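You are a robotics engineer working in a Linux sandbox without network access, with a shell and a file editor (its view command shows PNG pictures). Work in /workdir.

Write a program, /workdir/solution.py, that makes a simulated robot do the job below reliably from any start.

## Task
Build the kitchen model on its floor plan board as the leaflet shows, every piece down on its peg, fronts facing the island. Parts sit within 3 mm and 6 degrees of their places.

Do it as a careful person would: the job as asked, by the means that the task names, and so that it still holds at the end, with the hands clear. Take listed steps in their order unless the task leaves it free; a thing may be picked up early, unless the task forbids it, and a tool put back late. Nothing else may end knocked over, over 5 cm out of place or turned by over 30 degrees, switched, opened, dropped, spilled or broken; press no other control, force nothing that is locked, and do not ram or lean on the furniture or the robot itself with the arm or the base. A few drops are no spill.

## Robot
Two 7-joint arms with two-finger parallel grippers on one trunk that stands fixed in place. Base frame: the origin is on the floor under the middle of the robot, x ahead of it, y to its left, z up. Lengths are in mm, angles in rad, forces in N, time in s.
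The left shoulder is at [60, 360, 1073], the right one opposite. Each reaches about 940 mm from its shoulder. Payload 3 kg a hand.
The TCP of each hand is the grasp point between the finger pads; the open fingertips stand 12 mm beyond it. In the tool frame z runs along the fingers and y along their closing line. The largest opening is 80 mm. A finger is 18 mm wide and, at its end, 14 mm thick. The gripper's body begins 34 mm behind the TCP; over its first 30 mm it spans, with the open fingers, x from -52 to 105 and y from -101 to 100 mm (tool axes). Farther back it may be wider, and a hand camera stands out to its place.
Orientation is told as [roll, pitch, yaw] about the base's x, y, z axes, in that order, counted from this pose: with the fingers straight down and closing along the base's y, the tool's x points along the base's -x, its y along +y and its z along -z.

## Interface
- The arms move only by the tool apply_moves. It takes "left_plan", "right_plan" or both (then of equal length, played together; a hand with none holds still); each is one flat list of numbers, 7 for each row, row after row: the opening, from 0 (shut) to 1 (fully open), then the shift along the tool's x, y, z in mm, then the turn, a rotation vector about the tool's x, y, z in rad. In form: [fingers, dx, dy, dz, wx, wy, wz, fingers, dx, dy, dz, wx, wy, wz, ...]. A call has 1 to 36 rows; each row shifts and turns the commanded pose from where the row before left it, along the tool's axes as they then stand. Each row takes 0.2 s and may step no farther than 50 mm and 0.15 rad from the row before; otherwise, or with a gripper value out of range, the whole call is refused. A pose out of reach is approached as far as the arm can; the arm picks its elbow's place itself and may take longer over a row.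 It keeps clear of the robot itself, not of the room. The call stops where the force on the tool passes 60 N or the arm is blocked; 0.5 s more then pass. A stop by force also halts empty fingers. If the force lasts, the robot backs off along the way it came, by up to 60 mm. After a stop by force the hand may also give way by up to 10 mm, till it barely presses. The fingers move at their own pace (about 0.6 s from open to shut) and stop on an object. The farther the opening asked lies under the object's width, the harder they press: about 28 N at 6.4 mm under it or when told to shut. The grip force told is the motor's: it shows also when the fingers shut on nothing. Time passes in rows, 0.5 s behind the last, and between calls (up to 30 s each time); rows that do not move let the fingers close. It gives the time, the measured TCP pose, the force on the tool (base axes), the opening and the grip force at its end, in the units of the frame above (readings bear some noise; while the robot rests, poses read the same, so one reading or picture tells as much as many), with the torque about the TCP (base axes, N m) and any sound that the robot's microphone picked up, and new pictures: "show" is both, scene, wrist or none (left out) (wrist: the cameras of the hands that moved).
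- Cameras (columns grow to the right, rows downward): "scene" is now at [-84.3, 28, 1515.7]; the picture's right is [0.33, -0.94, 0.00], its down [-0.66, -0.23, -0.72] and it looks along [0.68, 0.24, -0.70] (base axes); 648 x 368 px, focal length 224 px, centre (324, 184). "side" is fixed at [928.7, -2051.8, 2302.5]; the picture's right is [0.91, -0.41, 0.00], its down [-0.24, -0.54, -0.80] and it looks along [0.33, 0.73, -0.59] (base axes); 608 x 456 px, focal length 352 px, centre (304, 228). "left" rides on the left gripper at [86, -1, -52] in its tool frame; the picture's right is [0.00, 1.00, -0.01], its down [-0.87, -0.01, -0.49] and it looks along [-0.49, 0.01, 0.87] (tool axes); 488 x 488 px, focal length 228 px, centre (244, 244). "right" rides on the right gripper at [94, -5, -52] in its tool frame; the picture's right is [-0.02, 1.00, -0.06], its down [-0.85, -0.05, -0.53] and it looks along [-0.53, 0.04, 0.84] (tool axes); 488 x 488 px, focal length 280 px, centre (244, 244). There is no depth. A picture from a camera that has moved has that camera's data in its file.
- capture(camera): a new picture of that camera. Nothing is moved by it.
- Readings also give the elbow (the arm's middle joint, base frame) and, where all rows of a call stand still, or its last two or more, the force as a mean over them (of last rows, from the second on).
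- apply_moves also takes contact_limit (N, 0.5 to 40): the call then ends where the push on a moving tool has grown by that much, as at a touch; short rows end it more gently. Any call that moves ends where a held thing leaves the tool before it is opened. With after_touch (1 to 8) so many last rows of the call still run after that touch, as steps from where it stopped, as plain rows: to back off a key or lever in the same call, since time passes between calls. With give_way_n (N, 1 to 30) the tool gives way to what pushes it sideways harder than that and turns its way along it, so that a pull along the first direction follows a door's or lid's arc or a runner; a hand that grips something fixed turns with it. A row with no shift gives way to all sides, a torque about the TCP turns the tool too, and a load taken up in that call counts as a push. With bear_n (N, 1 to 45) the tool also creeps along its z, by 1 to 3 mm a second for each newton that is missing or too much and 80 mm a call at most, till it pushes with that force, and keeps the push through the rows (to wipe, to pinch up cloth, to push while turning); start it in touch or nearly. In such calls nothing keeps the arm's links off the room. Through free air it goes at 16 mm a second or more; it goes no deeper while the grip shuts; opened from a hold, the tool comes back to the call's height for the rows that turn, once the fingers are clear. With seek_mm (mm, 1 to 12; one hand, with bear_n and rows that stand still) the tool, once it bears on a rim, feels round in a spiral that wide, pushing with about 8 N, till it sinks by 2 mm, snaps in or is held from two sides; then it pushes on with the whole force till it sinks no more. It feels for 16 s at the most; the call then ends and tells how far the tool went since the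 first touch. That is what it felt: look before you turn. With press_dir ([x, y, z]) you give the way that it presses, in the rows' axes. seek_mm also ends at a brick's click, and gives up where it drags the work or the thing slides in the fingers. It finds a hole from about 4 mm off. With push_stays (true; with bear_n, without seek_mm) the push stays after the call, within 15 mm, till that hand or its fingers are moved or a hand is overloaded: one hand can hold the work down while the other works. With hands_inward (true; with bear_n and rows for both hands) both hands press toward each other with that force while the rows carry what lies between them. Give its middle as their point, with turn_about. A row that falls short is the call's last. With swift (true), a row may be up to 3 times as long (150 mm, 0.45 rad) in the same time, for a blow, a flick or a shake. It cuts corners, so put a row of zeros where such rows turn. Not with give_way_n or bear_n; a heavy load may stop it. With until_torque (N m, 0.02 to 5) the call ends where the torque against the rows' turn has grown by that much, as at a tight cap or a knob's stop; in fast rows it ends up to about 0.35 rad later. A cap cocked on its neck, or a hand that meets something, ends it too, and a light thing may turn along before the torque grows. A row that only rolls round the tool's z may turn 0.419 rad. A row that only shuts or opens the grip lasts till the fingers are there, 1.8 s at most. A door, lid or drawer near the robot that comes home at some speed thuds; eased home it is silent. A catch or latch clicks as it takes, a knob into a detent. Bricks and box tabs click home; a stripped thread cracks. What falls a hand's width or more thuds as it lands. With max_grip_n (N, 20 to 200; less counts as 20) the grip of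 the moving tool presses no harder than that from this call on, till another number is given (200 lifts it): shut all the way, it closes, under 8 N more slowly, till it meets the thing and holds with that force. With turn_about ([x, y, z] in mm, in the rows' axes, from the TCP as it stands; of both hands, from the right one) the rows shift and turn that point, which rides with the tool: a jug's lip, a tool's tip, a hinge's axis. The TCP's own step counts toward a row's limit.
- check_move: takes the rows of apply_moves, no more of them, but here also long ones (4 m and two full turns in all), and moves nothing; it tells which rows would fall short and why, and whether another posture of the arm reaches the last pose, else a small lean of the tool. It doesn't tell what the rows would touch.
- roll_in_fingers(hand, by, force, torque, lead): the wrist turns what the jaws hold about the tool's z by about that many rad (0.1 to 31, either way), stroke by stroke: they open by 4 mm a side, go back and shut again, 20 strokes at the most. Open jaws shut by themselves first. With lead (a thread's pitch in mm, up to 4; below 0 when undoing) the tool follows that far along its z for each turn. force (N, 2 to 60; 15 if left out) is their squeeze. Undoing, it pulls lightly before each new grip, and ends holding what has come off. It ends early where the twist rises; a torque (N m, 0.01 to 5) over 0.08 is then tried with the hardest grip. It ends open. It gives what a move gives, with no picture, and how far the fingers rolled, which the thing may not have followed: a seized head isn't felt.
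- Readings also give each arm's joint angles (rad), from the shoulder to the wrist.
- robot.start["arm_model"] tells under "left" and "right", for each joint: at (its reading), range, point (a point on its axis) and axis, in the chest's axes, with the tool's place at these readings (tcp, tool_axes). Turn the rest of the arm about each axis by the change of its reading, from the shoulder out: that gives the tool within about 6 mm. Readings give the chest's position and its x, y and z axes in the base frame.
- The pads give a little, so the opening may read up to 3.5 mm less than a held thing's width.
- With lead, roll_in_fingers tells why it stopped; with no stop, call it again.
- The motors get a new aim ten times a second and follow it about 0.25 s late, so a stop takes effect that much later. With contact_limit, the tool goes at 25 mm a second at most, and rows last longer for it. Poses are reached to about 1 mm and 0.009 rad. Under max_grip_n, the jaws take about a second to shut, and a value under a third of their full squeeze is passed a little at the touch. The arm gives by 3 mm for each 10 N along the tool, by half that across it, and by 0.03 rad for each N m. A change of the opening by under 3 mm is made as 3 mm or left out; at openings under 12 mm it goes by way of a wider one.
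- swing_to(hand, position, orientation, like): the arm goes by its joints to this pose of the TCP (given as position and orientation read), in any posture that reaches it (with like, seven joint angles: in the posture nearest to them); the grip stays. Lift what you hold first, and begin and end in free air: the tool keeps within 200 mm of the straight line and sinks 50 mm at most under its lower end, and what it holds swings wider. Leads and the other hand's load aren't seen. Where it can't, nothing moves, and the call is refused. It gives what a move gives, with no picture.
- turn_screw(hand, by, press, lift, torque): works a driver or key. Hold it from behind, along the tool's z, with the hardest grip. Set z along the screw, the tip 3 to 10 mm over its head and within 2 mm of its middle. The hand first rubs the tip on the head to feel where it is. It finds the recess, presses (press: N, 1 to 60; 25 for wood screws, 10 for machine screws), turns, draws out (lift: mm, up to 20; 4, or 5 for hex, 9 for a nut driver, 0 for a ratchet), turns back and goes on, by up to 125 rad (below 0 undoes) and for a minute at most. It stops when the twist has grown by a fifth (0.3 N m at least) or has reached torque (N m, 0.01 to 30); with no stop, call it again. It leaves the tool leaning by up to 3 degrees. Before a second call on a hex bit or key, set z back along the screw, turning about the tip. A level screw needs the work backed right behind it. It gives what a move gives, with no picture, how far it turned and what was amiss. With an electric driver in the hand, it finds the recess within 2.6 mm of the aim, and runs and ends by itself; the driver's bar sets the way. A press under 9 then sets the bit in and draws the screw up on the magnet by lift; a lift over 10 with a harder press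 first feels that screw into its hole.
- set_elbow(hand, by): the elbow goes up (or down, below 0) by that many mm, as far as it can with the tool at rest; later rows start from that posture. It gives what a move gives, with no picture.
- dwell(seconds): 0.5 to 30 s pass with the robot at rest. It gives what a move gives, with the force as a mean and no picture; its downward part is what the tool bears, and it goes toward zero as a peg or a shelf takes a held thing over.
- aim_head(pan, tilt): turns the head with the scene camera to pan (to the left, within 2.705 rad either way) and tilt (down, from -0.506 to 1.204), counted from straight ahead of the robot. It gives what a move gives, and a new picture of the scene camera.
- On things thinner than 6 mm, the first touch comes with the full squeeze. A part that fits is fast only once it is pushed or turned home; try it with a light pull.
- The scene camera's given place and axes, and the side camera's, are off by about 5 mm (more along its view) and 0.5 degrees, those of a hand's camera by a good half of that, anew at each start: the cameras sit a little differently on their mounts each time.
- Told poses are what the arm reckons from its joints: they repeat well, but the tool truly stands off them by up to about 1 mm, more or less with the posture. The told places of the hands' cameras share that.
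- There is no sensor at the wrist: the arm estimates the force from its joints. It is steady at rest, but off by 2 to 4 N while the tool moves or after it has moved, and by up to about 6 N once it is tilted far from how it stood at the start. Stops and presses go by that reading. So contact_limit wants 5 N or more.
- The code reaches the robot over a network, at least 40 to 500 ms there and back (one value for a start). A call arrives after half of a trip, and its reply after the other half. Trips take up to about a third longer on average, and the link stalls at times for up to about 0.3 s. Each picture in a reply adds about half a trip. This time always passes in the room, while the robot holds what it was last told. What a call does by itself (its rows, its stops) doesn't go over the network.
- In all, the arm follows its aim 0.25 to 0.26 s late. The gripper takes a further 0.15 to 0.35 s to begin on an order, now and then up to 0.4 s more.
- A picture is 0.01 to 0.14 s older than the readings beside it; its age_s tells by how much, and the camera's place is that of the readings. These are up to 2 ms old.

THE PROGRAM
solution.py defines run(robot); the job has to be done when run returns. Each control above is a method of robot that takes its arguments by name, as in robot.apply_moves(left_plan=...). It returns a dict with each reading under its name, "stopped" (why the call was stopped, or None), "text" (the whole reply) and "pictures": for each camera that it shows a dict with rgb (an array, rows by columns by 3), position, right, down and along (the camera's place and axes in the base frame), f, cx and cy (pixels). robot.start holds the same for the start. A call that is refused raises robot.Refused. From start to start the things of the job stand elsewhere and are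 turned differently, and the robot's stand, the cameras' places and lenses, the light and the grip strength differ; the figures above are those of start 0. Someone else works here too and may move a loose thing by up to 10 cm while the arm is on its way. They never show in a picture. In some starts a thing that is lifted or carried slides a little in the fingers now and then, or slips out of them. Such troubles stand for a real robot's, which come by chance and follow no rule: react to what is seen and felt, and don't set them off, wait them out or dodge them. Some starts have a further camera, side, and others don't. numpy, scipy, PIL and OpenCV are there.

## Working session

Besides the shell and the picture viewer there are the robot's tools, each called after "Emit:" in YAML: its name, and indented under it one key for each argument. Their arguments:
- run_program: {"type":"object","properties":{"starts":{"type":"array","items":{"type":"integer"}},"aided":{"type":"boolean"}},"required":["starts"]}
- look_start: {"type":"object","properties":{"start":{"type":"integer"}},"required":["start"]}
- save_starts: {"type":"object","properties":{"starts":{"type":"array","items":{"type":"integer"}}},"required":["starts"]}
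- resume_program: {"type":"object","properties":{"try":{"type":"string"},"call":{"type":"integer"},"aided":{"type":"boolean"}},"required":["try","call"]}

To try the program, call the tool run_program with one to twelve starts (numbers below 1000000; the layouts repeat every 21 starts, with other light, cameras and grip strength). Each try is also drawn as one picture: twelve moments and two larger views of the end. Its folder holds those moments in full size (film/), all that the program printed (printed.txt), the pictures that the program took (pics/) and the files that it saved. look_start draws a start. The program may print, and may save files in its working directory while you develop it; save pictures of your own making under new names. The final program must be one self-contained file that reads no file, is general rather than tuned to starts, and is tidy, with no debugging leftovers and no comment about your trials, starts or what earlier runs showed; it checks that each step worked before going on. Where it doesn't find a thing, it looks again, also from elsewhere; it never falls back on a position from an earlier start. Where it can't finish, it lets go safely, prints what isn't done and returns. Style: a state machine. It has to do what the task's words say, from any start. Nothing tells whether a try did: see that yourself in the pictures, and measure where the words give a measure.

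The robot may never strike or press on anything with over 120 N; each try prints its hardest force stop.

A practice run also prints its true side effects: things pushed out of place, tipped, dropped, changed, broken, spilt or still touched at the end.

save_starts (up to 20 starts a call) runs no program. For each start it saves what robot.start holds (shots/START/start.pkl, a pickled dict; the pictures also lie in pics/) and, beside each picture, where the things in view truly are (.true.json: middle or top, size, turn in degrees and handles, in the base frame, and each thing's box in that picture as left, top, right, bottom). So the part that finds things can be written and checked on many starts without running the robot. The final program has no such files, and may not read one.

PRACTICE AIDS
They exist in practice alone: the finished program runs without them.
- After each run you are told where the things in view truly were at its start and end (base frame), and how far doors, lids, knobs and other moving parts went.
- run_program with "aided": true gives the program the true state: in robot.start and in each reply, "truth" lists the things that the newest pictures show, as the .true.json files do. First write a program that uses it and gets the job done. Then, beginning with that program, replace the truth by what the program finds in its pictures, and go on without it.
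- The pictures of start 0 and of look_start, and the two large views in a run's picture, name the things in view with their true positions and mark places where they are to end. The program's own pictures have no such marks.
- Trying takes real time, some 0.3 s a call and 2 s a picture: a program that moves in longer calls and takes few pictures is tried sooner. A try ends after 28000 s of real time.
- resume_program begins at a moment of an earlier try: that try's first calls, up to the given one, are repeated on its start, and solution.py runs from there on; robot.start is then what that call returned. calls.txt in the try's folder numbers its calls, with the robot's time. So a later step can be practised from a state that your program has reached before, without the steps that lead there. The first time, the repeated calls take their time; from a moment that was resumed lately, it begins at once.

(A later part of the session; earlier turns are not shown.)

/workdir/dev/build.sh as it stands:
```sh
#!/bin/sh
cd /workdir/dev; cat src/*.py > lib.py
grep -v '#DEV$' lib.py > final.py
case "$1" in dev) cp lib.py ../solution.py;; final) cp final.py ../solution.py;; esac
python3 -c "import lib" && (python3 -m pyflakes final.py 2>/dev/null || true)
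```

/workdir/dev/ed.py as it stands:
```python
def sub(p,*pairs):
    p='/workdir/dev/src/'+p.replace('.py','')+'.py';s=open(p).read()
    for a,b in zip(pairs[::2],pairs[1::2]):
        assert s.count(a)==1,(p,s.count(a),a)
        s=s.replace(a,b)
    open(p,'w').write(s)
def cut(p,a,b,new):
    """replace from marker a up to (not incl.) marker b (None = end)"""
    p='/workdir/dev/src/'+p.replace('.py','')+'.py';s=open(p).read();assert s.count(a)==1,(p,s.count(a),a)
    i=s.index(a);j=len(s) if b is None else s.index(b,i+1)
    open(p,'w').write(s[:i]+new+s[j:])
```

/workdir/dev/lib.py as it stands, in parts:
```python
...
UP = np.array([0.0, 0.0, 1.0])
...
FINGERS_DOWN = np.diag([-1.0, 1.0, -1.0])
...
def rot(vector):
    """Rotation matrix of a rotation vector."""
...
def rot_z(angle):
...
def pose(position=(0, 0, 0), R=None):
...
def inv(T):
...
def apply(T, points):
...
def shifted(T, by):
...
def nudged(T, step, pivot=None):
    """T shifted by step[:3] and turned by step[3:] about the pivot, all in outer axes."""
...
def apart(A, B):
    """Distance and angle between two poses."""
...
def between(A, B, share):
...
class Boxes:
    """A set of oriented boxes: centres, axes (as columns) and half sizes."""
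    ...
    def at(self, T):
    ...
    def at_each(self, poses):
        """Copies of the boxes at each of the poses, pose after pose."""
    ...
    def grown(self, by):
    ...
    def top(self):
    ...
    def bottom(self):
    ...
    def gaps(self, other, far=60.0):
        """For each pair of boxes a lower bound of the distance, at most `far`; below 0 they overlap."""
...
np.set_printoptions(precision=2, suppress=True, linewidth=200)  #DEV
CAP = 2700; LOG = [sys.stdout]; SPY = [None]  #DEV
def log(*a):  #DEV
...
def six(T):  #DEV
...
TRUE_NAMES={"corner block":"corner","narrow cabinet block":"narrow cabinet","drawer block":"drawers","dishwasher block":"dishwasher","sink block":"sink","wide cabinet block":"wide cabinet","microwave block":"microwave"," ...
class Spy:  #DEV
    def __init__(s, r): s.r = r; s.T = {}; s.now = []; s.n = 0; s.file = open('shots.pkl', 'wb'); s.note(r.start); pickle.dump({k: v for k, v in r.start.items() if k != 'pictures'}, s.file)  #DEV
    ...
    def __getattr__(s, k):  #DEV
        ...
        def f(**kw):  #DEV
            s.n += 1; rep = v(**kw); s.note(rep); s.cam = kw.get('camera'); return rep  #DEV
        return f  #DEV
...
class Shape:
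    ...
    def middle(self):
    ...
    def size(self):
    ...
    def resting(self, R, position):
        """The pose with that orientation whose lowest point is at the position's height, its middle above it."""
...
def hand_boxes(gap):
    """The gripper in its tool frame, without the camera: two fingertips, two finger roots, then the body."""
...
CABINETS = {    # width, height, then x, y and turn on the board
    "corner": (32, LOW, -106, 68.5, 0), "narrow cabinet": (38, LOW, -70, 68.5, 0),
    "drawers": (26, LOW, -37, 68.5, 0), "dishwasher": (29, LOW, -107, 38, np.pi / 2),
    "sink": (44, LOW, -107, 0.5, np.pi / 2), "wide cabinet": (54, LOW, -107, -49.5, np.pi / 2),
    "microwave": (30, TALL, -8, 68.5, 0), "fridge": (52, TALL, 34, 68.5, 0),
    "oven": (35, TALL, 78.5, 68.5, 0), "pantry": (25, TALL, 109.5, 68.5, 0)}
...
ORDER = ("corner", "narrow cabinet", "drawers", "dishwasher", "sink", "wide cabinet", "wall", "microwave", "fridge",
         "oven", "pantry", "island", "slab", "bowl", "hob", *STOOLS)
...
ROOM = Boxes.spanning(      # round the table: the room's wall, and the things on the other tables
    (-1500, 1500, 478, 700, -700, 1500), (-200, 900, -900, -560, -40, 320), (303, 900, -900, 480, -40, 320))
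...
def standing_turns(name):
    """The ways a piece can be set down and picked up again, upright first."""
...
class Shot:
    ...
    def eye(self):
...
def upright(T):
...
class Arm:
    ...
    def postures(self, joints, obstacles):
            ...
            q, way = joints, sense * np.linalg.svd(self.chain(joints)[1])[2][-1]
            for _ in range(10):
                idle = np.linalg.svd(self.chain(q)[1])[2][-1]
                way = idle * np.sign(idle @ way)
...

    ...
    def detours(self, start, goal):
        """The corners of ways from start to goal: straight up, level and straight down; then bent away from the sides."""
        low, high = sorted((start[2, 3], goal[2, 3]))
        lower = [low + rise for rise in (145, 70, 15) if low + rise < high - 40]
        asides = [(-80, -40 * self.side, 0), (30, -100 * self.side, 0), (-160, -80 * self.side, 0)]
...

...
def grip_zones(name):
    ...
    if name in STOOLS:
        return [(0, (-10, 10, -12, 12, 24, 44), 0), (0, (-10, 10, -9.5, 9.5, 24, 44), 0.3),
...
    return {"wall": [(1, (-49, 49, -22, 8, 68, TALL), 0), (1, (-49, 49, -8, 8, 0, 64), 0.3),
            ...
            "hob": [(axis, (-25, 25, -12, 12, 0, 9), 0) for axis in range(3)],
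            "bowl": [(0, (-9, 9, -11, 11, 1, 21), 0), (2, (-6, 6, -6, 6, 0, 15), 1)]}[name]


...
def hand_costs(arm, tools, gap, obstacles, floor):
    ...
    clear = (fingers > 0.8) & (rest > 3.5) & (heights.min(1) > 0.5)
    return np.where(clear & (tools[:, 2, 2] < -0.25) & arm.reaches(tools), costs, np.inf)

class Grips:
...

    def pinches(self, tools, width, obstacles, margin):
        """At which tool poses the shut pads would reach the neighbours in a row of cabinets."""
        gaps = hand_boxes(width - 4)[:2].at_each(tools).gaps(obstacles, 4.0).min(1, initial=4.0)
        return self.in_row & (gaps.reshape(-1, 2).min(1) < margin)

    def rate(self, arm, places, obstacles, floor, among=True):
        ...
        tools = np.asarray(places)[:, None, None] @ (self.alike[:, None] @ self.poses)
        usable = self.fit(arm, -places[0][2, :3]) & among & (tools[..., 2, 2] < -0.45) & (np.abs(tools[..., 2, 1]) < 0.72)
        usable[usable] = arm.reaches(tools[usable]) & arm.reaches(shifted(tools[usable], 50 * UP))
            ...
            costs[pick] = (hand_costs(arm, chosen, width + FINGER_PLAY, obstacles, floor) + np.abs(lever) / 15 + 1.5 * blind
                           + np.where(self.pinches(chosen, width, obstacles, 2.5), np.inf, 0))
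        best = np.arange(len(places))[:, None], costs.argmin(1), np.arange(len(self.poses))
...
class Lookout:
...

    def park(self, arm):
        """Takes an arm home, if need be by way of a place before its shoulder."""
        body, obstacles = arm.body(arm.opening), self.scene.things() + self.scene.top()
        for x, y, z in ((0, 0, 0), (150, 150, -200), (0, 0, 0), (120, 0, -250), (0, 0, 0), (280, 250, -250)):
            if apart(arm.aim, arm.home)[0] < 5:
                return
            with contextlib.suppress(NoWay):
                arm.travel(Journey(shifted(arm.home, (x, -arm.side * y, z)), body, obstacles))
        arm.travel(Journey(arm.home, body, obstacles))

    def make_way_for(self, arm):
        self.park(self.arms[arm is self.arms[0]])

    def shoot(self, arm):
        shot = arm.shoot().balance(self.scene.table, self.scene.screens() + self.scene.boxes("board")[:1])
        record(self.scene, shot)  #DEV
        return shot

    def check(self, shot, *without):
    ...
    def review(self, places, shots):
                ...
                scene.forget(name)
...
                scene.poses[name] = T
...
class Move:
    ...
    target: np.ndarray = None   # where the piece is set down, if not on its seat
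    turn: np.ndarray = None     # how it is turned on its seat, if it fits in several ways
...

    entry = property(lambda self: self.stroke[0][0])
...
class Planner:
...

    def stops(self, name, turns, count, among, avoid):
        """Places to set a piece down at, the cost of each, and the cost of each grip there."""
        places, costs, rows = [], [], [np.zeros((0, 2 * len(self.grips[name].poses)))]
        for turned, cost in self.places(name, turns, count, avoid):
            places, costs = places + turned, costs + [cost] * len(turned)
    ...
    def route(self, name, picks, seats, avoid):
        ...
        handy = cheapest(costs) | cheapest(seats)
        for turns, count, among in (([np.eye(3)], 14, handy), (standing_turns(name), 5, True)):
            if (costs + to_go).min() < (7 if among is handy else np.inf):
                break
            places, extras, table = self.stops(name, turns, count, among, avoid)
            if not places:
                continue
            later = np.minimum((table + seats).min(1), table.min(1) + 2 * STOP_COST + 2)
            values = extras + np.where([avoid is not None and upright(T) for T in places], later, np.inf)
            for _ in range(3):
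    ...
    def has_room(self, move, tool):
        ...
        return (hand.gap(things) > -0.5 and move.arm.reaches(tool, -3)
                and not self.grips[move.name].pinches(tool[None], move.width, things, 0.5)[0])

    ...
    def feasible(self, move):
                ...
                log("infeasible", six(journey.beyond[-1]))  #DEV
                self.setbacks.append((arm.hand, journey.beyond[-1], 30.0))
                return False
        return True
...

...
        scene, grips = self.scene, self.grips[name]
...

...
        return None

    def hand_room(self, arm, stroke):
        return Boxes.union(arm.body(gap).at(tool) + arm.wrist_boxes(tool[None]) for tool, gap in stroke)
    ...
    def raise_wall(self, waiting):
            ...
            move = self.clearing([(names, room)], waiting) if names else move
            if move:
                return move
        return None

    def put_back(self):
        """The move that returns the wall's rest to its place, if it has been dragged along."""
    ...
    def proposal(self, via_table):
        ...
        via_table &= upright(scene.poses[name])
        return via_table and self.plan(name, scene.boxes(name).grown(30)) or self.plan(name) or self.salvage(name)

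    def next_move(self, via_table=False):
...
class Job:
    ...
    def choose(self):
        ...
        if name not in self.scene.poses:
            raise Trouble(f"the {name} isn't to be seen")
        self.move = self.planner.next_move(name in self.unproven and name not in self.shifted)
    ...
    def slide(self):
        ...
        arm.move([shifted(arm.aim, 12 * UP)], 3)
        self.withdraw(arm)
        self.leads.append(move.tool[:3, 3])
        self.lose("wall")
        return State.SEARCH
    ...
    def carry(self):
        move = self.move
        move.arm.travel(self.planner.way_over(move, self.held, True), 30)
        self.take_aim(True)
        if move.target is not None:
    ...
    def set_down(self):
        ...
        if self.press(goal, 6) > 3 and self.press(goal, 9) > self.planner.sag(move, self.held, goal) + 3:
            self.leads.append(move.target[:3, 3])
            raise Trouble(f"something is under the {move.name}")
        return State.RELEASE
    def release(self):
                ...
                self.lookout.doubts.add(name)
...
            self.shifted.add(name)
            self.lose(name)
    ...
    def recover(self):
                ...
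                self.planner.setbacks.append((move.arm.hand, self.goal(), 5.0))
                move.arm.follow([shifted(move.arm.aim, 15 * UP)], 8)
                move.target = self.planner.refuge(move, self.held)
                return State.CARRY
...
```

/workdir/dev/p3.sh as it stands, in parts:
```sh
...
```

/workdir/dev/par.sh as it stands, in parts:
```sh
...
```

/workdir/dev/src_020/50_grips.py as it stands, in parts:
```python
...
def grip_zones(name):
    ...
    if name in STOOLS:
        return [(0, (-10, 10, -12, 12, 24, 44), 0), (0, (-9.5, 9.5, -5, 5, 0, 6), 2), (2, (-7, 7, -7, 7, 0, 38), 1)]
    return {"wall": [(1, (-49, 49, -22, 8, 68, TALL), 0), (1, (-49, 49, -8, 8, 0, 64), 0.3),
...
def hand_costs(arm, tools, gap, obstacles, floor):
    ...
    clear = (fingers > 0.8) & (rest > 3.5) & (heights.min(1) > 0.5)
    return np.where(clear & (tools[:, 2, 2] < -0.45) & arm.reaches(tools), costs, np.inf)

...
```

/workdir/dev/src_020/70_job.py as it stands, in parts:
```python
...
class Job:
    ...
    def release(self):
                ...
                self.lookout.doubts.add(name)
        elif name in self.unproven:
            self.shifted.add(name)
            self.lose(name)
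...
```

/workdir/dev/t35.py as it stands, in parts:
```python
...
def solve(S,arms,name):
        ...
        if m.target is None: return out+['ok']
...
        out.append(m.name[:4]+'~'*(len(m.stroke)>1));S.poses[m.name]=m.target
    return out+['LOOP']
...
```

```bash
cd /workdir/dev
python3 - <<'E'
from ed import *
sub('62_lookout','elif merit > 0.4:','elif merit > (0.3 if name in ("wall", "rest") else 0.4):')
sub('50_grips','''clear & (tools[:, 2, 2] < -0.45) & arm''','''clear & (tools[:, 2, 2] < -0.25) & arm''',
'''[(0, (-10, 10, -12, 12, 24, 44), 0), (0, (-9.5, 9.5, -5, 5, 0, 6), 2), (2, (-7, 7, -7, 7, 0, 38), 1)]''',
'''[(0, (-10, 10, -12, 12, 24, 44), 0), (0, (-10, 10, -9.5, 9.5, 24, 44), 0.3),
                (0, (-9.5, 9.5, -9.5, 9.5, -9, 11), 2), (2, (-7, 7, -7, 7, 0, 38), 1)]''')
sub('65_plan','''    def hand_room(self''','''    def rough_picks(self, name):
        """Moves that take a piece, even close to the room's wall or askew so that the fingers turn it; with their costs."""
        scene, grips = self.scene, self.grips[name]
        things = scene.things(name)[1:] + ROOM[:1].at(scene.table).grown(-18)
        for skew, arm in itertools.product((0, -0.25, 0.25, -0.5, 0.5, -0.7, 0.7), self.arms):
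            T = nudged(scene.poses[name], np.array([0, 0, 0, 0, 0, skew]), scene.middle(name))
            (costs,), (tools,) = grips.rate(arm, [T], things, scene.floor, ~grips.by_corners | (not skew))
            for i in np.flatnonzero(np.isfinite(costs)):
                gap = min(FULL_GAP, grips.widths[i] + FINGER_PLAY + 45 * abs(skew))
                move = Move(State.GRASP, name, arm, [(tools[i], gap)], grips.widths[i], inv(T) @ tools[i])
                if not skew or arm.body(gap).at(tools[i]).gap(things + scene.boxes(name), 3) > 1:
                    yield costs[i] + 25 * abs(skew) + self.reluctance(arm, tools[i]), move

    def salvage(self, name):
        """The move that brings a piece into the open, and lets it settle there from as near upright as the hand can."""
        scene, shape, options = self.scene, self.scene.kit[name], []
        for (cost, move), lean in itertools.product(self.rough_picks(name), np.linspace(-1.3, 1.3, 27)):
            T = shape.resting(rot([0, lean, 0]) @ FINGERS_DOWN @ move.grip[:3, :3].T, 0 * UP)
            if np.isfinite(cost) and move.arm.body(move.width)[4:].at(T @ move.grip).bottom() > 1:
                options.append((cost + 15 * np.arccos(np.clip(T[2, 2], -1, 1)), move, T))
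        points, things = [point for point, _ in self.spots(name, 5, False)], scene.things(name)
        for _, move, T in sorted(options, key=lambda option: option[0])[:300]:
            rise = max(0, 1 - move.arm.body(move.width).at(T @ move.grip).bottom())
            places = np.array([pose(point + rise * UP, rot_z(yaw)) @ T for point in points for yaw in np.arange(12) * np.pi / 6])
            costs = (hand_costs(move.arm, places @ move.grip, move.width + FINGER_PLAY, things, scene.floor)
                     + self.reluctance(move.arm, places @ move.grip))
            costs[shape.boxes.at_each(places).gaps(things, 9).reshape(len(places), -1).min(1) < 8] = np.inf
            if rise < 6 and np.isfinite(costs).any():
                log("move", name, move.arm.hand, "tool", move.tool[:3, 3], move.tool[:3, 2], move.width, move.opening, "salvage", _, six(places[costs.argmin()]), np.degrees(np.arccos(min(1, T[2, 2]))))  #DEV
                return dataclasses.replace(move, target=places[costs.argmin()], settles=True)
        return None

    def hand_room(self''',
'''    turn: np.ndarray = None     # how it is turned on its seat, if it fits in several ways
''','''    turn: np.ndarray = None     # how it is turned on its seat, if it fits in several ways
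    settles: bool = False       # whether it may tip or roll when it is let go
''',
'''or self.plan(name)
''','''or self.plan(name) or self.salvage(name)
''')
sub('70_job','''        elif name in self.unproven:
''','''        elif name in self.unproven or move.settles:
''')
E
sh build.sh; python3 - <<'E'
s=open('t35.py').read()
s=s.replace("""        out.append(m.name""","""        if m.settles:
            T=m.target;sh=S.kit[name];up=T[2,:3];out.append('S%d'%np.degrees(np.arccos(min(1,up[2]))))
            cands=[(R@a[:3,:3])[2] for R in standing_turns(name) for a in P.grips[name].alike];u=max(cands,key=lambda u:u@up)
            R=Rotation.align_vectors([UP],[T[:3,:3]@u])[0].as_matrix()@T[:3,:3];p=apply(T,sh.middle);p[2]=S.floor_at(p)
            S.poses[name]=sh.resting(R,p);continue
        out.append(m.name""")
open('t35.py','w').write(s)
E
sh p3.sh t35.py "[7,10,12,13,17,19,22,59,62]" "[401,412,414,419,432,436,438,442,449,452]" v
```

```text
7 L 8 right stool [660. -14. 750.] tbl [-163. -250.] up [0. 1. 0.] wall 737 near 60 board ['S6', 'ok'] 13
10 L 12 bowl [ 342. -148. 755.] tbl [-236. -226.] up [ 0. 0. -1.] wall 721 near 60 board ['FAIL'] 2
12 L 14 pantry [878. 208. 746.] tbl [126. 72.] up [0. 1. 0.] wall 419 near 49 board ['FAIL'] 3
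13 L 15 left stool [462. 493. 777.] tbl [-36. 253.] up [ 0. 0. -1.] wall 241 near 33 rest ['S98', 'left', 'left', 'left', 'left', 'left', 'left', 'left', 'LOOP'] 129
17 L 19 slab [ 731. -157. 763.] tbl [ -72. -260.] up [ 0. 0. -1.] wall 725 near 22 bowl ['S81', 'ok'] 3
19 L 21 pantry [729. 671. 752.] tbl [-60. 408.] up [ 0. -1. 0.] wall 46 near 60 board ['S0', 'S0', 'S0', 'S0', 'S0', 'S0', 'S0', 'S0', 'LOOP'] 38
22 L 3 bowl [ 682. -237. 743.] tbl [ -88. -342.] up [0. 1. 0.] wall 838 near 44 hob ['S90', 'S90', 'S90', 'S89', 'S89', 'S89', 'S89', 'S89', 'LOOP'] 65
59 L 21 bowl [896. -83. 744.] tbl [ 34. -314.] up [0. 1. 0.] wall 811 near 7 hob ['FAIL'] 1
62 L 3 microwave [975. 245. 751.] tbl [111. 150.] up [1. 0. 0.] wall 329 near 11 board ['FAIL'] 3
62 {'ok': 2, 'FAIL': 4, 'LOOP': 3}
401 L 2 microwave [602. 495. 747.] tbl [-141. 240.] up [-1. 0. 0.] wall 219 near 17 pantry ['FAIL'] 7
412 L 14 hob [ 644. -289. 739.] tbl [-143. -439.] up [ 0. 0. -1.] wall 926 near 60 board ['S90', 'S81', 'ok'] 14
414 L 16 right stool [580. 69. 766.] tbl [-152. -87.] up [0. 1. 0.] wall 576 near 0 board ['S2', 'ok'] 18
419 L 21 bowl [ 887. -222. 744.] tbl [ 2. -440.] up [0. 1. 0.] wall 938 near 60 board ['S90', 'bowl', 'bowl', 'bowl', 'bowl', 'bowl', 'bowl', 'bowl', 'LOOP'] 25
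432 L 14 slab [ 738. -211. 746.] tbl [ -52. -357.] up [ 0. 0. -1.] wall 823 near 30 bowl ['S90', 'S81', 'ok'] 4
436 L 18 bowl [776. -16. 748.] tbl [ 75. -152.] up [0. 0. 1.] wall 648 near 51 board ['FAIL'] 1
438 L 20 left stool [475. 201. 797.] tbl [-144. 89.] up [ 0. 0. -1.] wall 409 near 0 board ['left', 'left', 'left', 'left', 'left', 'left', 'left', 'left', 'LOOP'] 67
442 L 3 oven [989. 225. 735.] tbl [181. 145.] up [0. 0. 1.] wall 339 near 60 board ['FAIL'] 5
449 L 10 hob [512. 12. 765.] tbl [-140. -95.] up [ 0. 0. -1.] wall 578 near 0 board ['S81', 'ok'] 6
452 L 14 pantry [928. 310. 743.] tbl [115. 115.] up [1. 0. 0.] wall 337 near 3 rest ['FAIL'] 3
452 {'FAIL': 4, 'ok': 4, 'LOOP': 2}
```

```bash
cd /workdir/dev; python3 - <<'E'
from ed import *
sub('50_grips','''[(0, (-10, 10, -12, 12, 24, 44), 0), (0, (-10, 10, -9.5, 9.5, 24, 44), 0.3),
                (0, (-9.5, 9.5, -9.5, 9.5, -9, 11), 2), (2, (-7, 7, -7, 7, 0, 38), 1)]''',
'''[(0, (-10, 10, -12, 12, 24, 44), 0), (0, (-9.5, 9.5, -9.5, 9.5, -9, 11), 2)]''',
'''[(0, (-9, 9, -11, 11, 1, 21), 0), (2, (-6, 6, -6, 6, 0, 15), 1)]''','''[(0, (-9, 9, -11, 11, 1, 21), 0), (0, (-9, 9, -11, 11, -6, 14), 1)]''',
'''                           + np.where(self.pinches(chosen, width, obstacles, 2.5), np.inf, 0))''',
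'''                           + np.interp(self.pad_room(chosen, width, obstacles), (0.8, 3), (10, 0), np.inf))''',
'''    def pinches(self, tools, width, obstacles, margin):
        """At which tool poses the shut pads would reach the neighbours in a row of cabinets."""
        gaps = hand_boxes(width - 4)[:2].at_each(tools).gaps(obstacles, 4.0).min(1, initial=4.0)
        return self.in_row & (gaps.reshape(-1, 2).min(1) < margin)''',
'''    def pad_room(self, tools, width, obstacles):
        """How far the shut pads stay from pinching the neighbours in a row of cabinets too."""
        gaps = hand_boxes(width - 4)[:2].at_each(tools).gaps(obstacles if self.in_row else Boxes(), 4.0)
        return gaps.min(1, initial=4.0).reshape(-1, 2).min(1)''')
sub('65_plan','''and not self.grips[move.name].pinches(tool[None], move.width, things, 0.5)[0])''','''and self.grips[move.name].pad_room(tool[None], move.width, things)[0] > -0.5)''',
'''        for skew, arm in itertools.product((0, -0.25, 0.25, -0.5, 0.5, -0.7, 0.7), self.arms):''',
'''        for skew, rise, arm in itertools.product((0, -0.25, 0.25, -0.5, 0.5, -0.7, 0.7), (0, 3, 5), self.arms):''',
'''grips.rate(arm, [T], things, scene.floor, ~grips''','''grips.rate(arm, [shifted(T, rise * UP)], things, scene.floor, ~grips''',
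'''yield costs[i] + 25 * abs(skew) +''','''yield costs[i] + 25 * abs(skew) + rise / 2 +''',
'''        for (cost, move), lean in itertools.product(self.rough_picks(name), np.linspace(-1.3, 1.3, 27)):
            T = shape.resting(rot([0, lean, 0]) @ FINGERS_DOWN @ move.grip[:3, :3].T, 0 * UP)
            if np.isfinite(cost) and move.arm.body(move.width)[4:].at(T @ move.grip).bottom() > 1:
                options.append((cost + 15 * np.arccos(np.clip(T[2, 2], -1, 1)), move, T))
''','''        play = min(0.35, 0.5 * shape.size[:2].min() / shape.size[2])
        for (cost, move), lean in itertools.product(self.rough_picks(name), np.radians(np.arange(-75, 76, 5))):
            T = shape.resting(rot([0, lean, 0]) @ FINGERS_DOWN @ move.grip[:3, :3].T, 0 * UP)
            tilt = np.arccos(np.clip(T[2, 2], -1, 1))
            if min(tilt, abs(tilt - np.pi / 2)) < play and move.arm.body(move.width)[4:].at(T @ move.grip).bottom() > 1:
                options += [(cost + 15 * tilt, move, T)] * bool(np.isfinite(cost))
''',
'''        for turns, count, among in (([np.eye(3)], 14, handy), (standing_turns(name), 5, True)):
            if (costs + to_go).min() < (7 if among is handy else np.inf):
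                break
            places, extras, table = self.stops(name, turns, count, among, avoid)
''','''        for count, among in ((14, handy), (5, True)):
            if (costs + to_go).min() < (7 if among is handy else np.inf):
                break
            places, extras, table = self.stops(name, count, among, avoid)
''','''    def stops(self, name, turns, count, among, avoid):
        """Places to set a piece down at,''','''    def stops(self, name, count, among, avoid):
        """Places to stand a piece at,''','''in self.places(name, turns, count, avoid):''','''in self.places(name, [np.eye(3)], count, avoid):''',
'''np.where([avoid is not None and upright(T) for T in places], later, np.inf)''','''np.where(avoid is None, np.inf, later)''')
E
sh build.sh; sh p3.sh t35.py "[7,10,13,17,19,22,59]" "[401,412,414,419,432,438,449]" v
```

```text
7 L 8 right stool [660. -14. 750.] tbl [-163. -250.] up [0. 1. 0.] wall 737 near 60 board ['S10', 'ok'] 3
10 L 12 bowl [ 342. -148. 755.] tbl [-236. -226.] up [ 0. 0. -1.] wall 721 near 60 board ['S100', 'FAIL'] 6
13 L 15 left stool [462. 493. 777.] tbl [-36. 253.] up [ 0. 0. -1.] wall 241 near 33 rest ['S100', 'FAIL'] 6
17 L 19 slab [ 731. -157. 763.] tbl [ -72. -260.] up [ 0. 0. -1.] wall 725 near 22 bowl ['S80', 'ok'] 2
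19 L 21 pantry [729. 671. 752.] tbl [-60. 408.] up [ 0. -1. 0.] wall 46 near 60 board ['pant', 'ok'] 2
22 L 3 bowl [ 682. -237. 743.] tbl [ -88. -342.] up [0. 1. 0.] wall 838 near 44 hob ['S10', 'ok'] 3
59 L 21 bowl [896. -83. 744.] tbl [ 34. -314.] up [0. 1. 0.] wall 811 near 7 hob ['FAIL'] 1
59 {'ok': 4, 'FAIL': 3}
401 L 2 microwave [602. 495. 747.] tbl [-141. 240.] up [-1. 0. 0.] wall 219 near 17 pantry ['FAIL'] 7
412 L 14 hob [ 644. -289. 739.] tbl [-143. -439.] up [ 0. 0. -1.] wall 926 near 60 board ['S90', 'ok'] 6
414 L 16 right stool [580. 69. 766.] tbl [-152. -87.] up [0. 1. 0.] wall 576 near 0 board ['S0', 'ok'] 3
419 L 21 bowl [ 887. -222. 744.] tbl [ 2. -440.] up [0. 1. 0.] wall 938 near 60 board ['FAIL'] 2
432 L 14 slab [ 738. -211. 746.] tbl [ -52. -357.] up [ 0. 0. -1.] wall 823 near 30 bowl ['S95', 'S80', 'ok'] 4
438 L 20 left stool [475. 201. 797.] tbl [-144. 89.] up [ 0. 0. -1.] wall 409 near 0 board ['S85', 'FAIL'] 15
449 L 10 hob [512. 12. 765.] tbl [-140. -95.] up [ 0. 0. -1.] wall 578 near 0 board ['S80', 'ok'] 5
449 {'FAIL': 3, 'ok': 4}
```

```bash
cd /workdir/dev; python3 - <<'E'
from ed import *
sub('50_grips','''        usable = self.fit(arm, -places[0][2, :3]) & among & (tools''','''        fits = np.array([self.fit(arm, -T[2, :3]) for T in places[0] @ self.alike])
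        usable = fits & among & (tools''')
E
sh build.sh; sh p3.sh t35.py "[10,13]" "[438]" v; python3 - <<'E'
from t35 import *
s,S,arms,name,q=case(401);P=Planner(S,arms)
for n in S.poses:
    g=S.boxes(name).gap(S.boxes(n),120)
    if g<120: print(n,round(g),n in S.seated)
fixed=S.things(name,*S.loose())
print(np.isfinite(P.picks(name,S.things(name),False)[0]).sum(),np.isfinite(P.picks(name,fixed,False)[0]).sum(),[o[0] for o in P.blockers(name,*P.picks(name,fixed,False)[:2])],len(list(P.rough_picks(name))))
print(P.next_move() is None)
E
```

```text
10 L 12 bowl [ 342. -148. 755.] tbl [-236. -226.] up [ 0. 0. -1.] wall 721 near 60 board ['S100', 'S9', 'ok'] 10
13 L 15 left stool [462. 493. 777.] tbl [-36. 253.] up [ 0. 0. -1.] wall 241 near 33 rest ['S100', 'S4', 'ok'] 14
13 {'ok': 2}
438 L 20 left stool [475. 201. 797.] tbl [-144. 89.] up [ 0. 0. -1.] wall 409 near 0 board ['S85', 'S9', 'ok'] 18
438 {'ok': 1}
board 51 False
microwave -29 False
fridge 19 False
oven 59 False
pantry 17 False
sink 107 True
wide cabinet 68 True
rest 108 False
5 101 [(), ('fridge',), ('pantry',), ('fridge', 'pantry')] 87
route microwave 3.817 8.92
move microwave left tool [573.75 450.27 756.54] [ 0.27  0.42 -0.87] 28.507 35.507 grip [-9.28  0.   53.06] to [512.33 455.18 733.  ] False 0.0
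  rehearsal fails legs 1
infeasible [ 507.69  447.14  786.06 -117.    -67.55  -67.55]
route microwave 3.817 9.002
move microwave left tool [573.75 450.27 756.54] [ 0.27  0.42 -0.87] 28.507 35.507 grip [-9.28  0.   53.06] to [512.33 455.18 733.  ] False 0.0
  rehearsal fails legs 1
infeasible [ 504.29  450.54  786.06 -139.3   -37.33  -80.43]
route microwave 3.817 9.2
move microwave left tool [573.75 450.27 756.54] [ 0.27  0.42 -0.87] 28.507 35.507 grip [-9.28  0.   53.06] to [535.27 261.54 733.  ] False 0.0
  rehearsal fails legs 1
infeasible [ 527.22  256.9   786.06 -139.3   -37.33  -80.43]
route microwave 3.817 9.222
move microwave left tool [573.75 450.27 756.54] [ 0.27  0.42 -0.87] 28.507 35.507 grip [-9.28  0.   53.06] to [511.55 334.25 733.  ] False 0.0
  rehearsal fails legs 1
infeasible [ 503.51  329.61  786.06 -139.3   -37.33  -80.43]
route microwave 3.817 9.26
move microwave left tool [573.75 450.27 756.54] [ 0.27  0.42 -0.87] 28.507 35.507 grip [-9.28  0.   53.06] to [511.55 334.25 733.  ] False 0.0
  rehearsal fails legs 1
infeasible [ 506.91  326.21  786.06 -117.    -67.55  -67.55]
route microwave 3.817 9.287
move microwave left tool [573.75 450.27 756.54] [ 0.27  0.42 -0.87] 28.507 35.507 grip [-9.28  0.   53.06] to [535.27 261.54 733.  ] False 0.0
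  rehearsal fails legs 1
infeasible [ 530.62  253.5   786.06 -117.    -67.55  -67.55]
route microwave 3.817 9.338
move microwave left tool [573.75 450.27 756.54] [ 0.27  0.42 -0.87] 28.507 35.507 grip [-9.28  0.   53.06] to [535.27 261.54 733.  ] False 0.0
  rehearsal fails legs 1
infeasible [525.98 261.54 786.06 155.88   0.    90.  ]
route microwave 3.817 9.368
move microwave left tool [573.75 450.27 756.54] [ 0.27  0.42 -0.87] 28.507 35.507 grip [-9.28  0.   53.06] to [512.33 455.18 733.  ] False 0.0
  rehearsal fails legs 1
infeasible [503.05 455.18 786.06 155.88   0.    90.  ]
route microwave 3.817 9.373
move microwave left tool [573.75 450.27 756.54] [ 0.27  0.42 -0.87] 28.507 35.507 grip [-9.28  0.   53.06] to [544.09 187.06 733.  ] False 0.0
  rehearsal fails legs 1
infeasible [ 536.04  182.42  786.06 -139.3   -37.33  -80.43]
route microwave 3.817 9.444
move microwave left tool [573.75 450.27 756.54] [ 0.27  0.42 -0.87] 28.507 35.507 grip [-9.28  0.   53.06] to [544.09 187.06 733.  ] False 0.0
  rehearsal fails legs 1
infeasible [534.8  187.06 786.06 155.88   0.    90.  ]
True
```

```bash
cd /workdir/dev; python3 - <<'E'
from ed import *
sub('65_plan','''                self.setbacks.append((arm.hand, journey.beyond[-1], 30.0))
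''','''                self.setbacks += [(arm.hand, journey.beyond[-1], 30.0), (arm.hand, move.tool, 2.0)]
''','''        for _ in range(10):
            move = self.proposal''','''        for _ in range(24):
            move = self.proposal''')
E
sh build.sh; python3 - <<'E'
from t35 import *
LOG[0]=open('/dev/null','w')
s,S,arms,name,q=case(401);WHY.clear();t=time.time();print(solve(S,arms,name),dict(WHY),time.time()-t);print(arms[0].limits.T)
E
sh par.sh t11.py 200
```

```text
['frid', 'pant', 'oven', 'S0', 'ok'] {np.int64(4): 70, np.int64(3): 45, np.int64(2): 54} 21.215389251708984
[[-2.2  -1.71 -2.    0.12 -2.84 -0.56 -3.63]
 [ 2.2   1.71  2.    3.02  2.84  3.1   2.06]]
1 26 37 x x corn dish oven<sin wide micr<wal frid<wal SLIDE wall~ pant<wal wall~ {'swings': 15, ('visit', True): 24} {7: 5, 3: 5, 2: 3, 1: 12}
2 23 11 micr<nar pant<nar draw sink left<wal hob {'swings': 9, ('visit', True): 24} {4: 24}
3 21 14 frid<cor narr sink oven {'swings': 6, ('visit', True): 24} {1: 3, 3: 2, 7: 1}
4 22 21 oven<nar draw~<nar narr frid<wid slab {'swings': 15, ('visit', True): 24} {4: 28, 1: 6}
5 44 231 dish oven<wal pant<wal SLIDE wall~ frid<wal wall~ micr slab<pan pant pant pant pant pant pant pant pant pant pant pant pant pant pant pant pant pant pant pant pant pant pant pant pant pant pa
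6 20 14 draw micr slab {'swings': 13, ('visit', True): 24} {1: 5, 4: 8, 3: 1, 2: 1}
7 19 7 pant<nar micr {'swings': 5, ('visit', True): 24} {1: 2, 7: 2}
8 23 15 corn draw oven<wal SLIDE wall~ hob {'swings': 19, ('visit', True): 24} {1: 6, 7: 18, 6: 6, 3: 2, 5: 4, 2: 2}
9 22 17 narr dish bowl<wal frid oven {'swings': 24, ('visit', True): 24, 'limit': 1} {1: 8, 7: 6, 3: 5, 2: 2}
10 18 10 draw wall~ {'swings': 16, ('visit', True): 24} {2: 1, 1: 4, 7: 2}
12 21 16 narr draw sink oven x x x x {'swings': 16, ('visit', True): 24} {2: 1, 1: 11, 7: 32, 3: 20}
13 22 18 pant<cor sink hob<wal SLIDE wall~ {'swings': 21, ('visit', True): 24} {1: 6, 7: 30, 2: 8, 3: 4}
14 25 19 oven<cor narr frid<wal SLIDE wall~ wall micr pant {'swings': 4, ('visit', True): 24} {1: 4, 4: 4}
15 21 13 narr draw wide slab {'swings': 27, ('visit', True): 24, ('visit', False): 1} {2: 6, 7: 19, 1: 9, 3: 20}
16 20 12 narr draw dish {'swings': 15, ('visit', True): 24} {1: 6}
17 18 9 pant {'swings': 19, ('visit', True): 23} {1: 9, 4: 33, 7: 2, 2: 9, 3: 5}
18 22 12 micr<cor draw wall~ oven pant hob {'swings': 16, ('visit', True): 24} {1: 6, 2: 1}
19 23 12 corn oven<nar draw sink micr<wid wall~ pant {'swings': 10, ('visit', True): 24} {1: 8}
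20 21 22 isla<wal SLIDE wall~ frid {'swings': 19, ('visit', True): 24} {1: 10, 6: 8, 7: 8, 3: 2, 2: 1}
21 24 26 sink micr<wal oven<wal pant<wal SLIDE wall~ frid {'swings': 17, ('visit', True): 24} {4: 12, 2: 1, 6: 2}
```

```bash
cd /workdir/dev; python3 - <<'E'
from t35 import *
LOG[0]=open('/dev/null','w')
for s in [k for k in range(1,22) if k!=11]:
    S,arms=scene_of(s);P=Planner(S,arms);out=[]
    for name in ORDER:
        c,tools=P.rate(name,[S.seat(name)],S.things(name,*S.loose()));c=c[0];n=np.isfinite(c).sum()
        if c.min()>4.5 or n<6:
            g=P.grips[name];g.in_row=False;c2,t2=P.rate(name,[S.seat(name)],S.things(name,*S.loose()));g.in_row=name in CABINETS
            out.append(f'{name} {n} {c.min():.1f} (was {np.isfinite(c2).sum()} {c2.min():.1f})')
            if s==5 and name=='pantry':
                for i in np.flatnonzero(np.isfinite(c2[0])):
                    j=i%len(g.poses);print('   ',i//len(g.poses),c2[0,i].round(1),c[i].round(1),g.poses[j][:3,3],g.poses[j][:3,2],g.widths[j].round(),g.pad_room(t2[0,i:i+1],g.widths[j],S.things(name,*S.loose())),arms[i//len(g.poses)].span(t2[0,i]).round())
        S.poses[name]=S.seat(name);S.seated.append(name)
    if out: print(s,round(S.scale,2),out)
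E
```

```text
    0 4.5 inf [ -1.77   0.   107.56] [ 0.5   0.   -0.87] 31.0 [0.5] 708.0
    0 4.9 inf [ -6.77   0.   107.56] [ 0.5   0.   -0.87] 31.0 [-2.] 707.0
    0 4.5 inf [ -1.77   0.   107.56] [ 0.5   0.   -0.87] 31.0 [0.5] 708.0
5 1.04 ['pantry 0 inf (was 3 4.5)']
7 0.98 ['slab 4 3.2 (was 4 3.2)']
8 1.02 ['slab 5 3.3 (was 5 3.3)']
14 1.04 ['pantry 2 3.1 (was 3 3.1)']
19 1.0 ['pantry 12 7.4 (was 12 2.9)']
21 0.97 ['oven 2 3.2 (was 3 3.2)', 'pantry 1 10.8 (was 1 4.5)']
```

```bash
cd /workdir/dev; python3 - <<'E'
from ed import *
sub('50_grips','(0.8, 3), (10, 0), np.inf))','(0.2, 3), (3, 0), np.inf))')
sub('65_plan',' or self.plan(name) or self.salvage(name)\n',' or self.plan(name)\n',
'''            if move:
                return move
        return None

    def proposal''','''            if move:
                return move
        return self.salvage(name) if avoid is None else None

    def proposal''')
sub('40_arm','''        """The corners of ways from start to goal: straight up, level and straight down; then bent away from the sides."""
        low, high = sorted((start[2, 3], goal[2, 3]))
''','''        """The corners of ways from start to goal: rising gently; up, level and down; then bent away from the sides."""
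        low, high = sorted((start[2, 3], goal[2, 3]))
        for rise in RISES[:6]:
            if rise + 15 < goal[2, 3] - start[2, 3] < 170:
                yield [start, self.within_reach(shifted(start, rise * UP)), goal]
''')
sub('70_job','''                move.arm.follow([shifted(move.arm.aim, 15 * UP)], 8)
''','''                self.leads.append(move.arm.tool[:3, 3])
                move.arm.follow([shifted(move.arm.aim, 15 * UP)], 8)
''','''            raise Trouble(f"the {name} isn't to be seen")''','''            self.troubles[name] += 3
            raise Trouble(f"the {name} isn't to be seen")''',
'''            self.leads.append(move.target[:3, 3])
''','')
E
grep -c "^no way" ../runs/0{16,17,19,20}*/log.txt | grep -v ":0"; tail -12 ../runs/020_start49/log.txt | cut -c1-200; grep -h "^no way" ../runs/020*/log.txt | grep "1400" | sort | uniq -c | sort -rn | head | cut -c1-170
```

```text
../runs/017_start29/log.txt:22
../runs/017_start35/log.txt:1
../runs/020_start46/log.txt:1
../runs/020_start47/log.txt:5
../runs/020_start49/log.txt:9
[] []
found [] unsure [] missing ['drawers']
== CHOOSE t=2853.1
no way False [474.6  287.92 923.88] [ 300.  340. 1400.] [ 2.17  0.5  -1.8   2.74  1.05  0.45  0.24]
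no way False [474.6  287.92 923.88] [ 450.  190. 1200.] [ 2.17  0.5  -1.8   2.74  1.05  0.45  0.24]
no way False [474.6  287.92 923.88] [ 300.  340. 1400.] [ 2.17  0.5  -1.8   2.74  1.05  0.45  0.24]
no way False [474.6  287.92 923.88] [ 420.  340. 1150.] [ 2.17  0.5  -1.8   2.74  1.05  0.45  0.24]
no way False [474.6  287.92 923.88] [ 300.  340. 1400.] [ 2.17  0.5  -1.8   2.74  1.05  0.45  0.24]
no way False [474.6  287.92 923.88] [ 580.   90. 1150.] [ 2.17  0.5  -1.8   2.74  1.05  0.45  0.24]
no way False [474.6  287.92 923.88] [ 300.  340. 1400.] [ 2.17  0.5  -1.8   2.74  1.05  0.45  0.24]
TROUBLE FINISH the left arm has no clear way
cpu 384.567 434
      4 no way False [474.6  287.92 923.88] [ 300.  340. 1400.] [ 2.17  0.5  -1.8   2.74  1.05  0.45  0.24]
      3 no way False [ 486.8  -377.97  898.89] [ 300. -340. 1400.] [-1.8   0.39  1.44  2.84 -0.61 -0.09 -2.68]
```

```bash
cd /workdir/dev; python3 - <<'E'
from ed import *
cut('62_lookout','    def park(','    def make_way_for','''    def park(self, arm):
        """Takes an arm home, if need be by way of a place farther out, where its shoulder turns back."""
        body, obstacles = arm.body(arm.opening), self.scene.things() + self.scene.top()
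        home = Journey(arm.home, body, obstacles)
        if apart(arm.aim, arm.home)[0] < 5:
            return
        with contextlib.suppress(NoWay):
            return arm.travel(home)
        for z, x, y, share in itertools.product((1180, 1040), (450, 580, 700), (190, 340, 60), (1, 0)):
            via = Journey(pose((x, arm.side * y, z), between(arm.aim, arm.home, share)[:3, :3]), body, obstacles)
            joints = arm.rehearse(arm.joints, arm.aim, via) if arm.clearances(via.goal[None], body, obstacles) > 20 else None
            if joints is not None and arm.rehearse(joints, via.goal, home) is not None:
                with contextlib.suppress(NoWay):
                    arm.travel(via)
                    return arm.travel(home)
        raise NoWay(f"the {arm.hand} arm has no clear way home")

''')
E
sh build.sh; cat > t36.py <<'E'
from t11 import *
import rl,re,glob
LOG[0]=open('/dev/null','w')
for run in ('020_start49','020_start47','017_start29','017_start35','020_start46'):
    R=rl.Run(run);seen=set();pic=0
    for l in open(R.d+'/log.txt'):
        if l.startswith('  pic'): pic=int(l.split()[1])
        if l.startswith('no way'):
            v=[[float(x) for x in g.split()] for g in re.findall(r'\[(.*?)\]',l)]
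            if tuple(v[2]) in seen: continue
            seen.add(tuple(v[2]));arms=R.arms();S=R.scene(pic);L=Lookout(S,arms)
            a=min(arms,key=lambda a:np.linalg.norm(a.chain(np.array(v[2]))[0][:3,3]-v[0]));fake(a);a.joints=np.array(v[2]);a.aim=a.tool=a.chain(a.joints)[0];t=time.time()
            try: L.park(a);r='ok'
            except NoWay: r='STUCK'
            print(run,a.hand,v[1],v[2],r,a.joints,round(time.time()-t,1))
E
python3 t36.py | sed 's/  */ /g' | cut -c1-170
```

```text
020_start49 left [558.07, 384.51, 905.82] [-0.1, -0.07, 0.08, 2.44, -0.24, 0.65, 1.96] ok [ 0.38 -0.76 -0.13 1.85 -0.1 2.04 0.25] 0.0
020_start49 left [412.32, 225.99, 812.55] [2.04, 0.69, -1.41, 2.6, 0.76, 0.27, 1.11] ok [ 0.3 -0.75 -0.09 1.85 -0.07 2.04 0.2 ] 0.4
020_start49 left [300.0, 340.0, 1400.0] [2.17, 0.5, -1.8, 2.74, 1.05, 0.45, 0.24] ok [ 0.22 -0.75 -0.06 1.85 -0.04 2.04 0.16] 0.8
020_start47 right [300.0, -340.0, 1400.0] [-1.8, 0.39, 1.44, 2.84, -0.61, -0.09, -2.68] ok [ 0.31 -0.75 -0.09 1.85 -0.07 2.04 0.21] 0.7
017_start29 right [300.0, -340.0, 1400.0] [2.81, -0.86, -2.07, 1.39, -0.59, 1.38, 0.81] ok [ 0.35 -0.76 -0.11 1.85 -0.09 2.04 0.23] 0.3
017_start35 left [691.49, 511.57, 921.45] [2.29, -0.58, -2.14, 1.97, -0.95, 1.5, 0.49] ok [ 0.23 -0.75 -0.06 1.85 -0.05 2.04 0.16] 0.1
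020_start46 left [394.55, 216.29, 952.51] [0.09, 0.26, -0.26, 1.91, 0.2, 1.13, -3.59] ok [-0.34 -0.77 0.17 1.85 0.14 2.05 -0.15] 0.1
```

```bash
cd /workdir/dev; python3 - <<'E'
from ed import *
sub('01_dev','''            s.n += 1; rep = v(**kw)''','''            if k == 'apply_moves' and DROP['now']:  #DEV
                DROP['now'] = False; key = [q for q in kw if q.endswith('plan')][0]; g = DROP['rng']; rows = list(kw[key][:7 * g.integers(4, 11)]); w = [*g.uniform(-.09, .09, 2), 0]  #DEV
                rows += [0, 0, 0, -12, 0, 0, 0] * 3 + [0, 0, 0, -4, *w] * 5 + [1, 0, 0, 0, 0, 0, 0] * 5 + [0, 0, 0, 0, *(-x for x in w)] * 5  #DEV
                s.n += 1; rep = v(**{key: [float(x) for x in rows]}); rep['stopped'] = 'INJECTED: the held thing left the tool'; return rep  #DEV
            s.n += 1; rep = v(**kw)''',
'''class Spy:  #DEV''','''INJECT = True; DROP = dict(now=False, done=set())  #DEV
def inject(job):  #DEV
    if 'rng' not in DROP: DROP['rng'] = np.random.default_rng(int(abs(job.scene.board.sum()) * 1000)); DROP['late'] = DROP['rng'].random() < .5  #DEV
    n = job.move.name  #DEV
    if INJECT and n not in DROP['done'] and n in ORDER: DROP['done'].add(n); DROP['now'] = DROP['rng'].random() < (.9 * (n in ORDER[11:]) if DROP['late'] else .4)  #DEV
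class Spy:  #DEV''','CAP = 2700','CAP = 3200')
sub('70_job','''        move = self.move
        move.arm.travel(self.planner.way_over(move, self.held, True), 30)''','''        move = self.move
        inject(self)  #DEV
        move.arm.travel(self.planner.way_over(move, self.held, True), 30)''',
'''            self.withdraw(arm)
            self.lookout.park(arm)''','''            self.withdraw(arm)
        for arm in self.arms if self.lookout else ():
            self.lookout.park(arm)''')
E
sh build.sh dev; cp -r src src_022; sh p3.sh t11.py 5 21 | cut -c1-200
```

```text
5 27 26 dish oven<wal pant<wal SLIDE wall~ frid<wal wall~ micr slab<pan hob {'swings': 9, ('visit', True): 24} {}
21 24 26 sink micr<wal oven<wal pant<wal SLIDE wall~ frid {'swings': 11, ('visit', True): 24} {4: 8, 2: 2, 5: 2}
```

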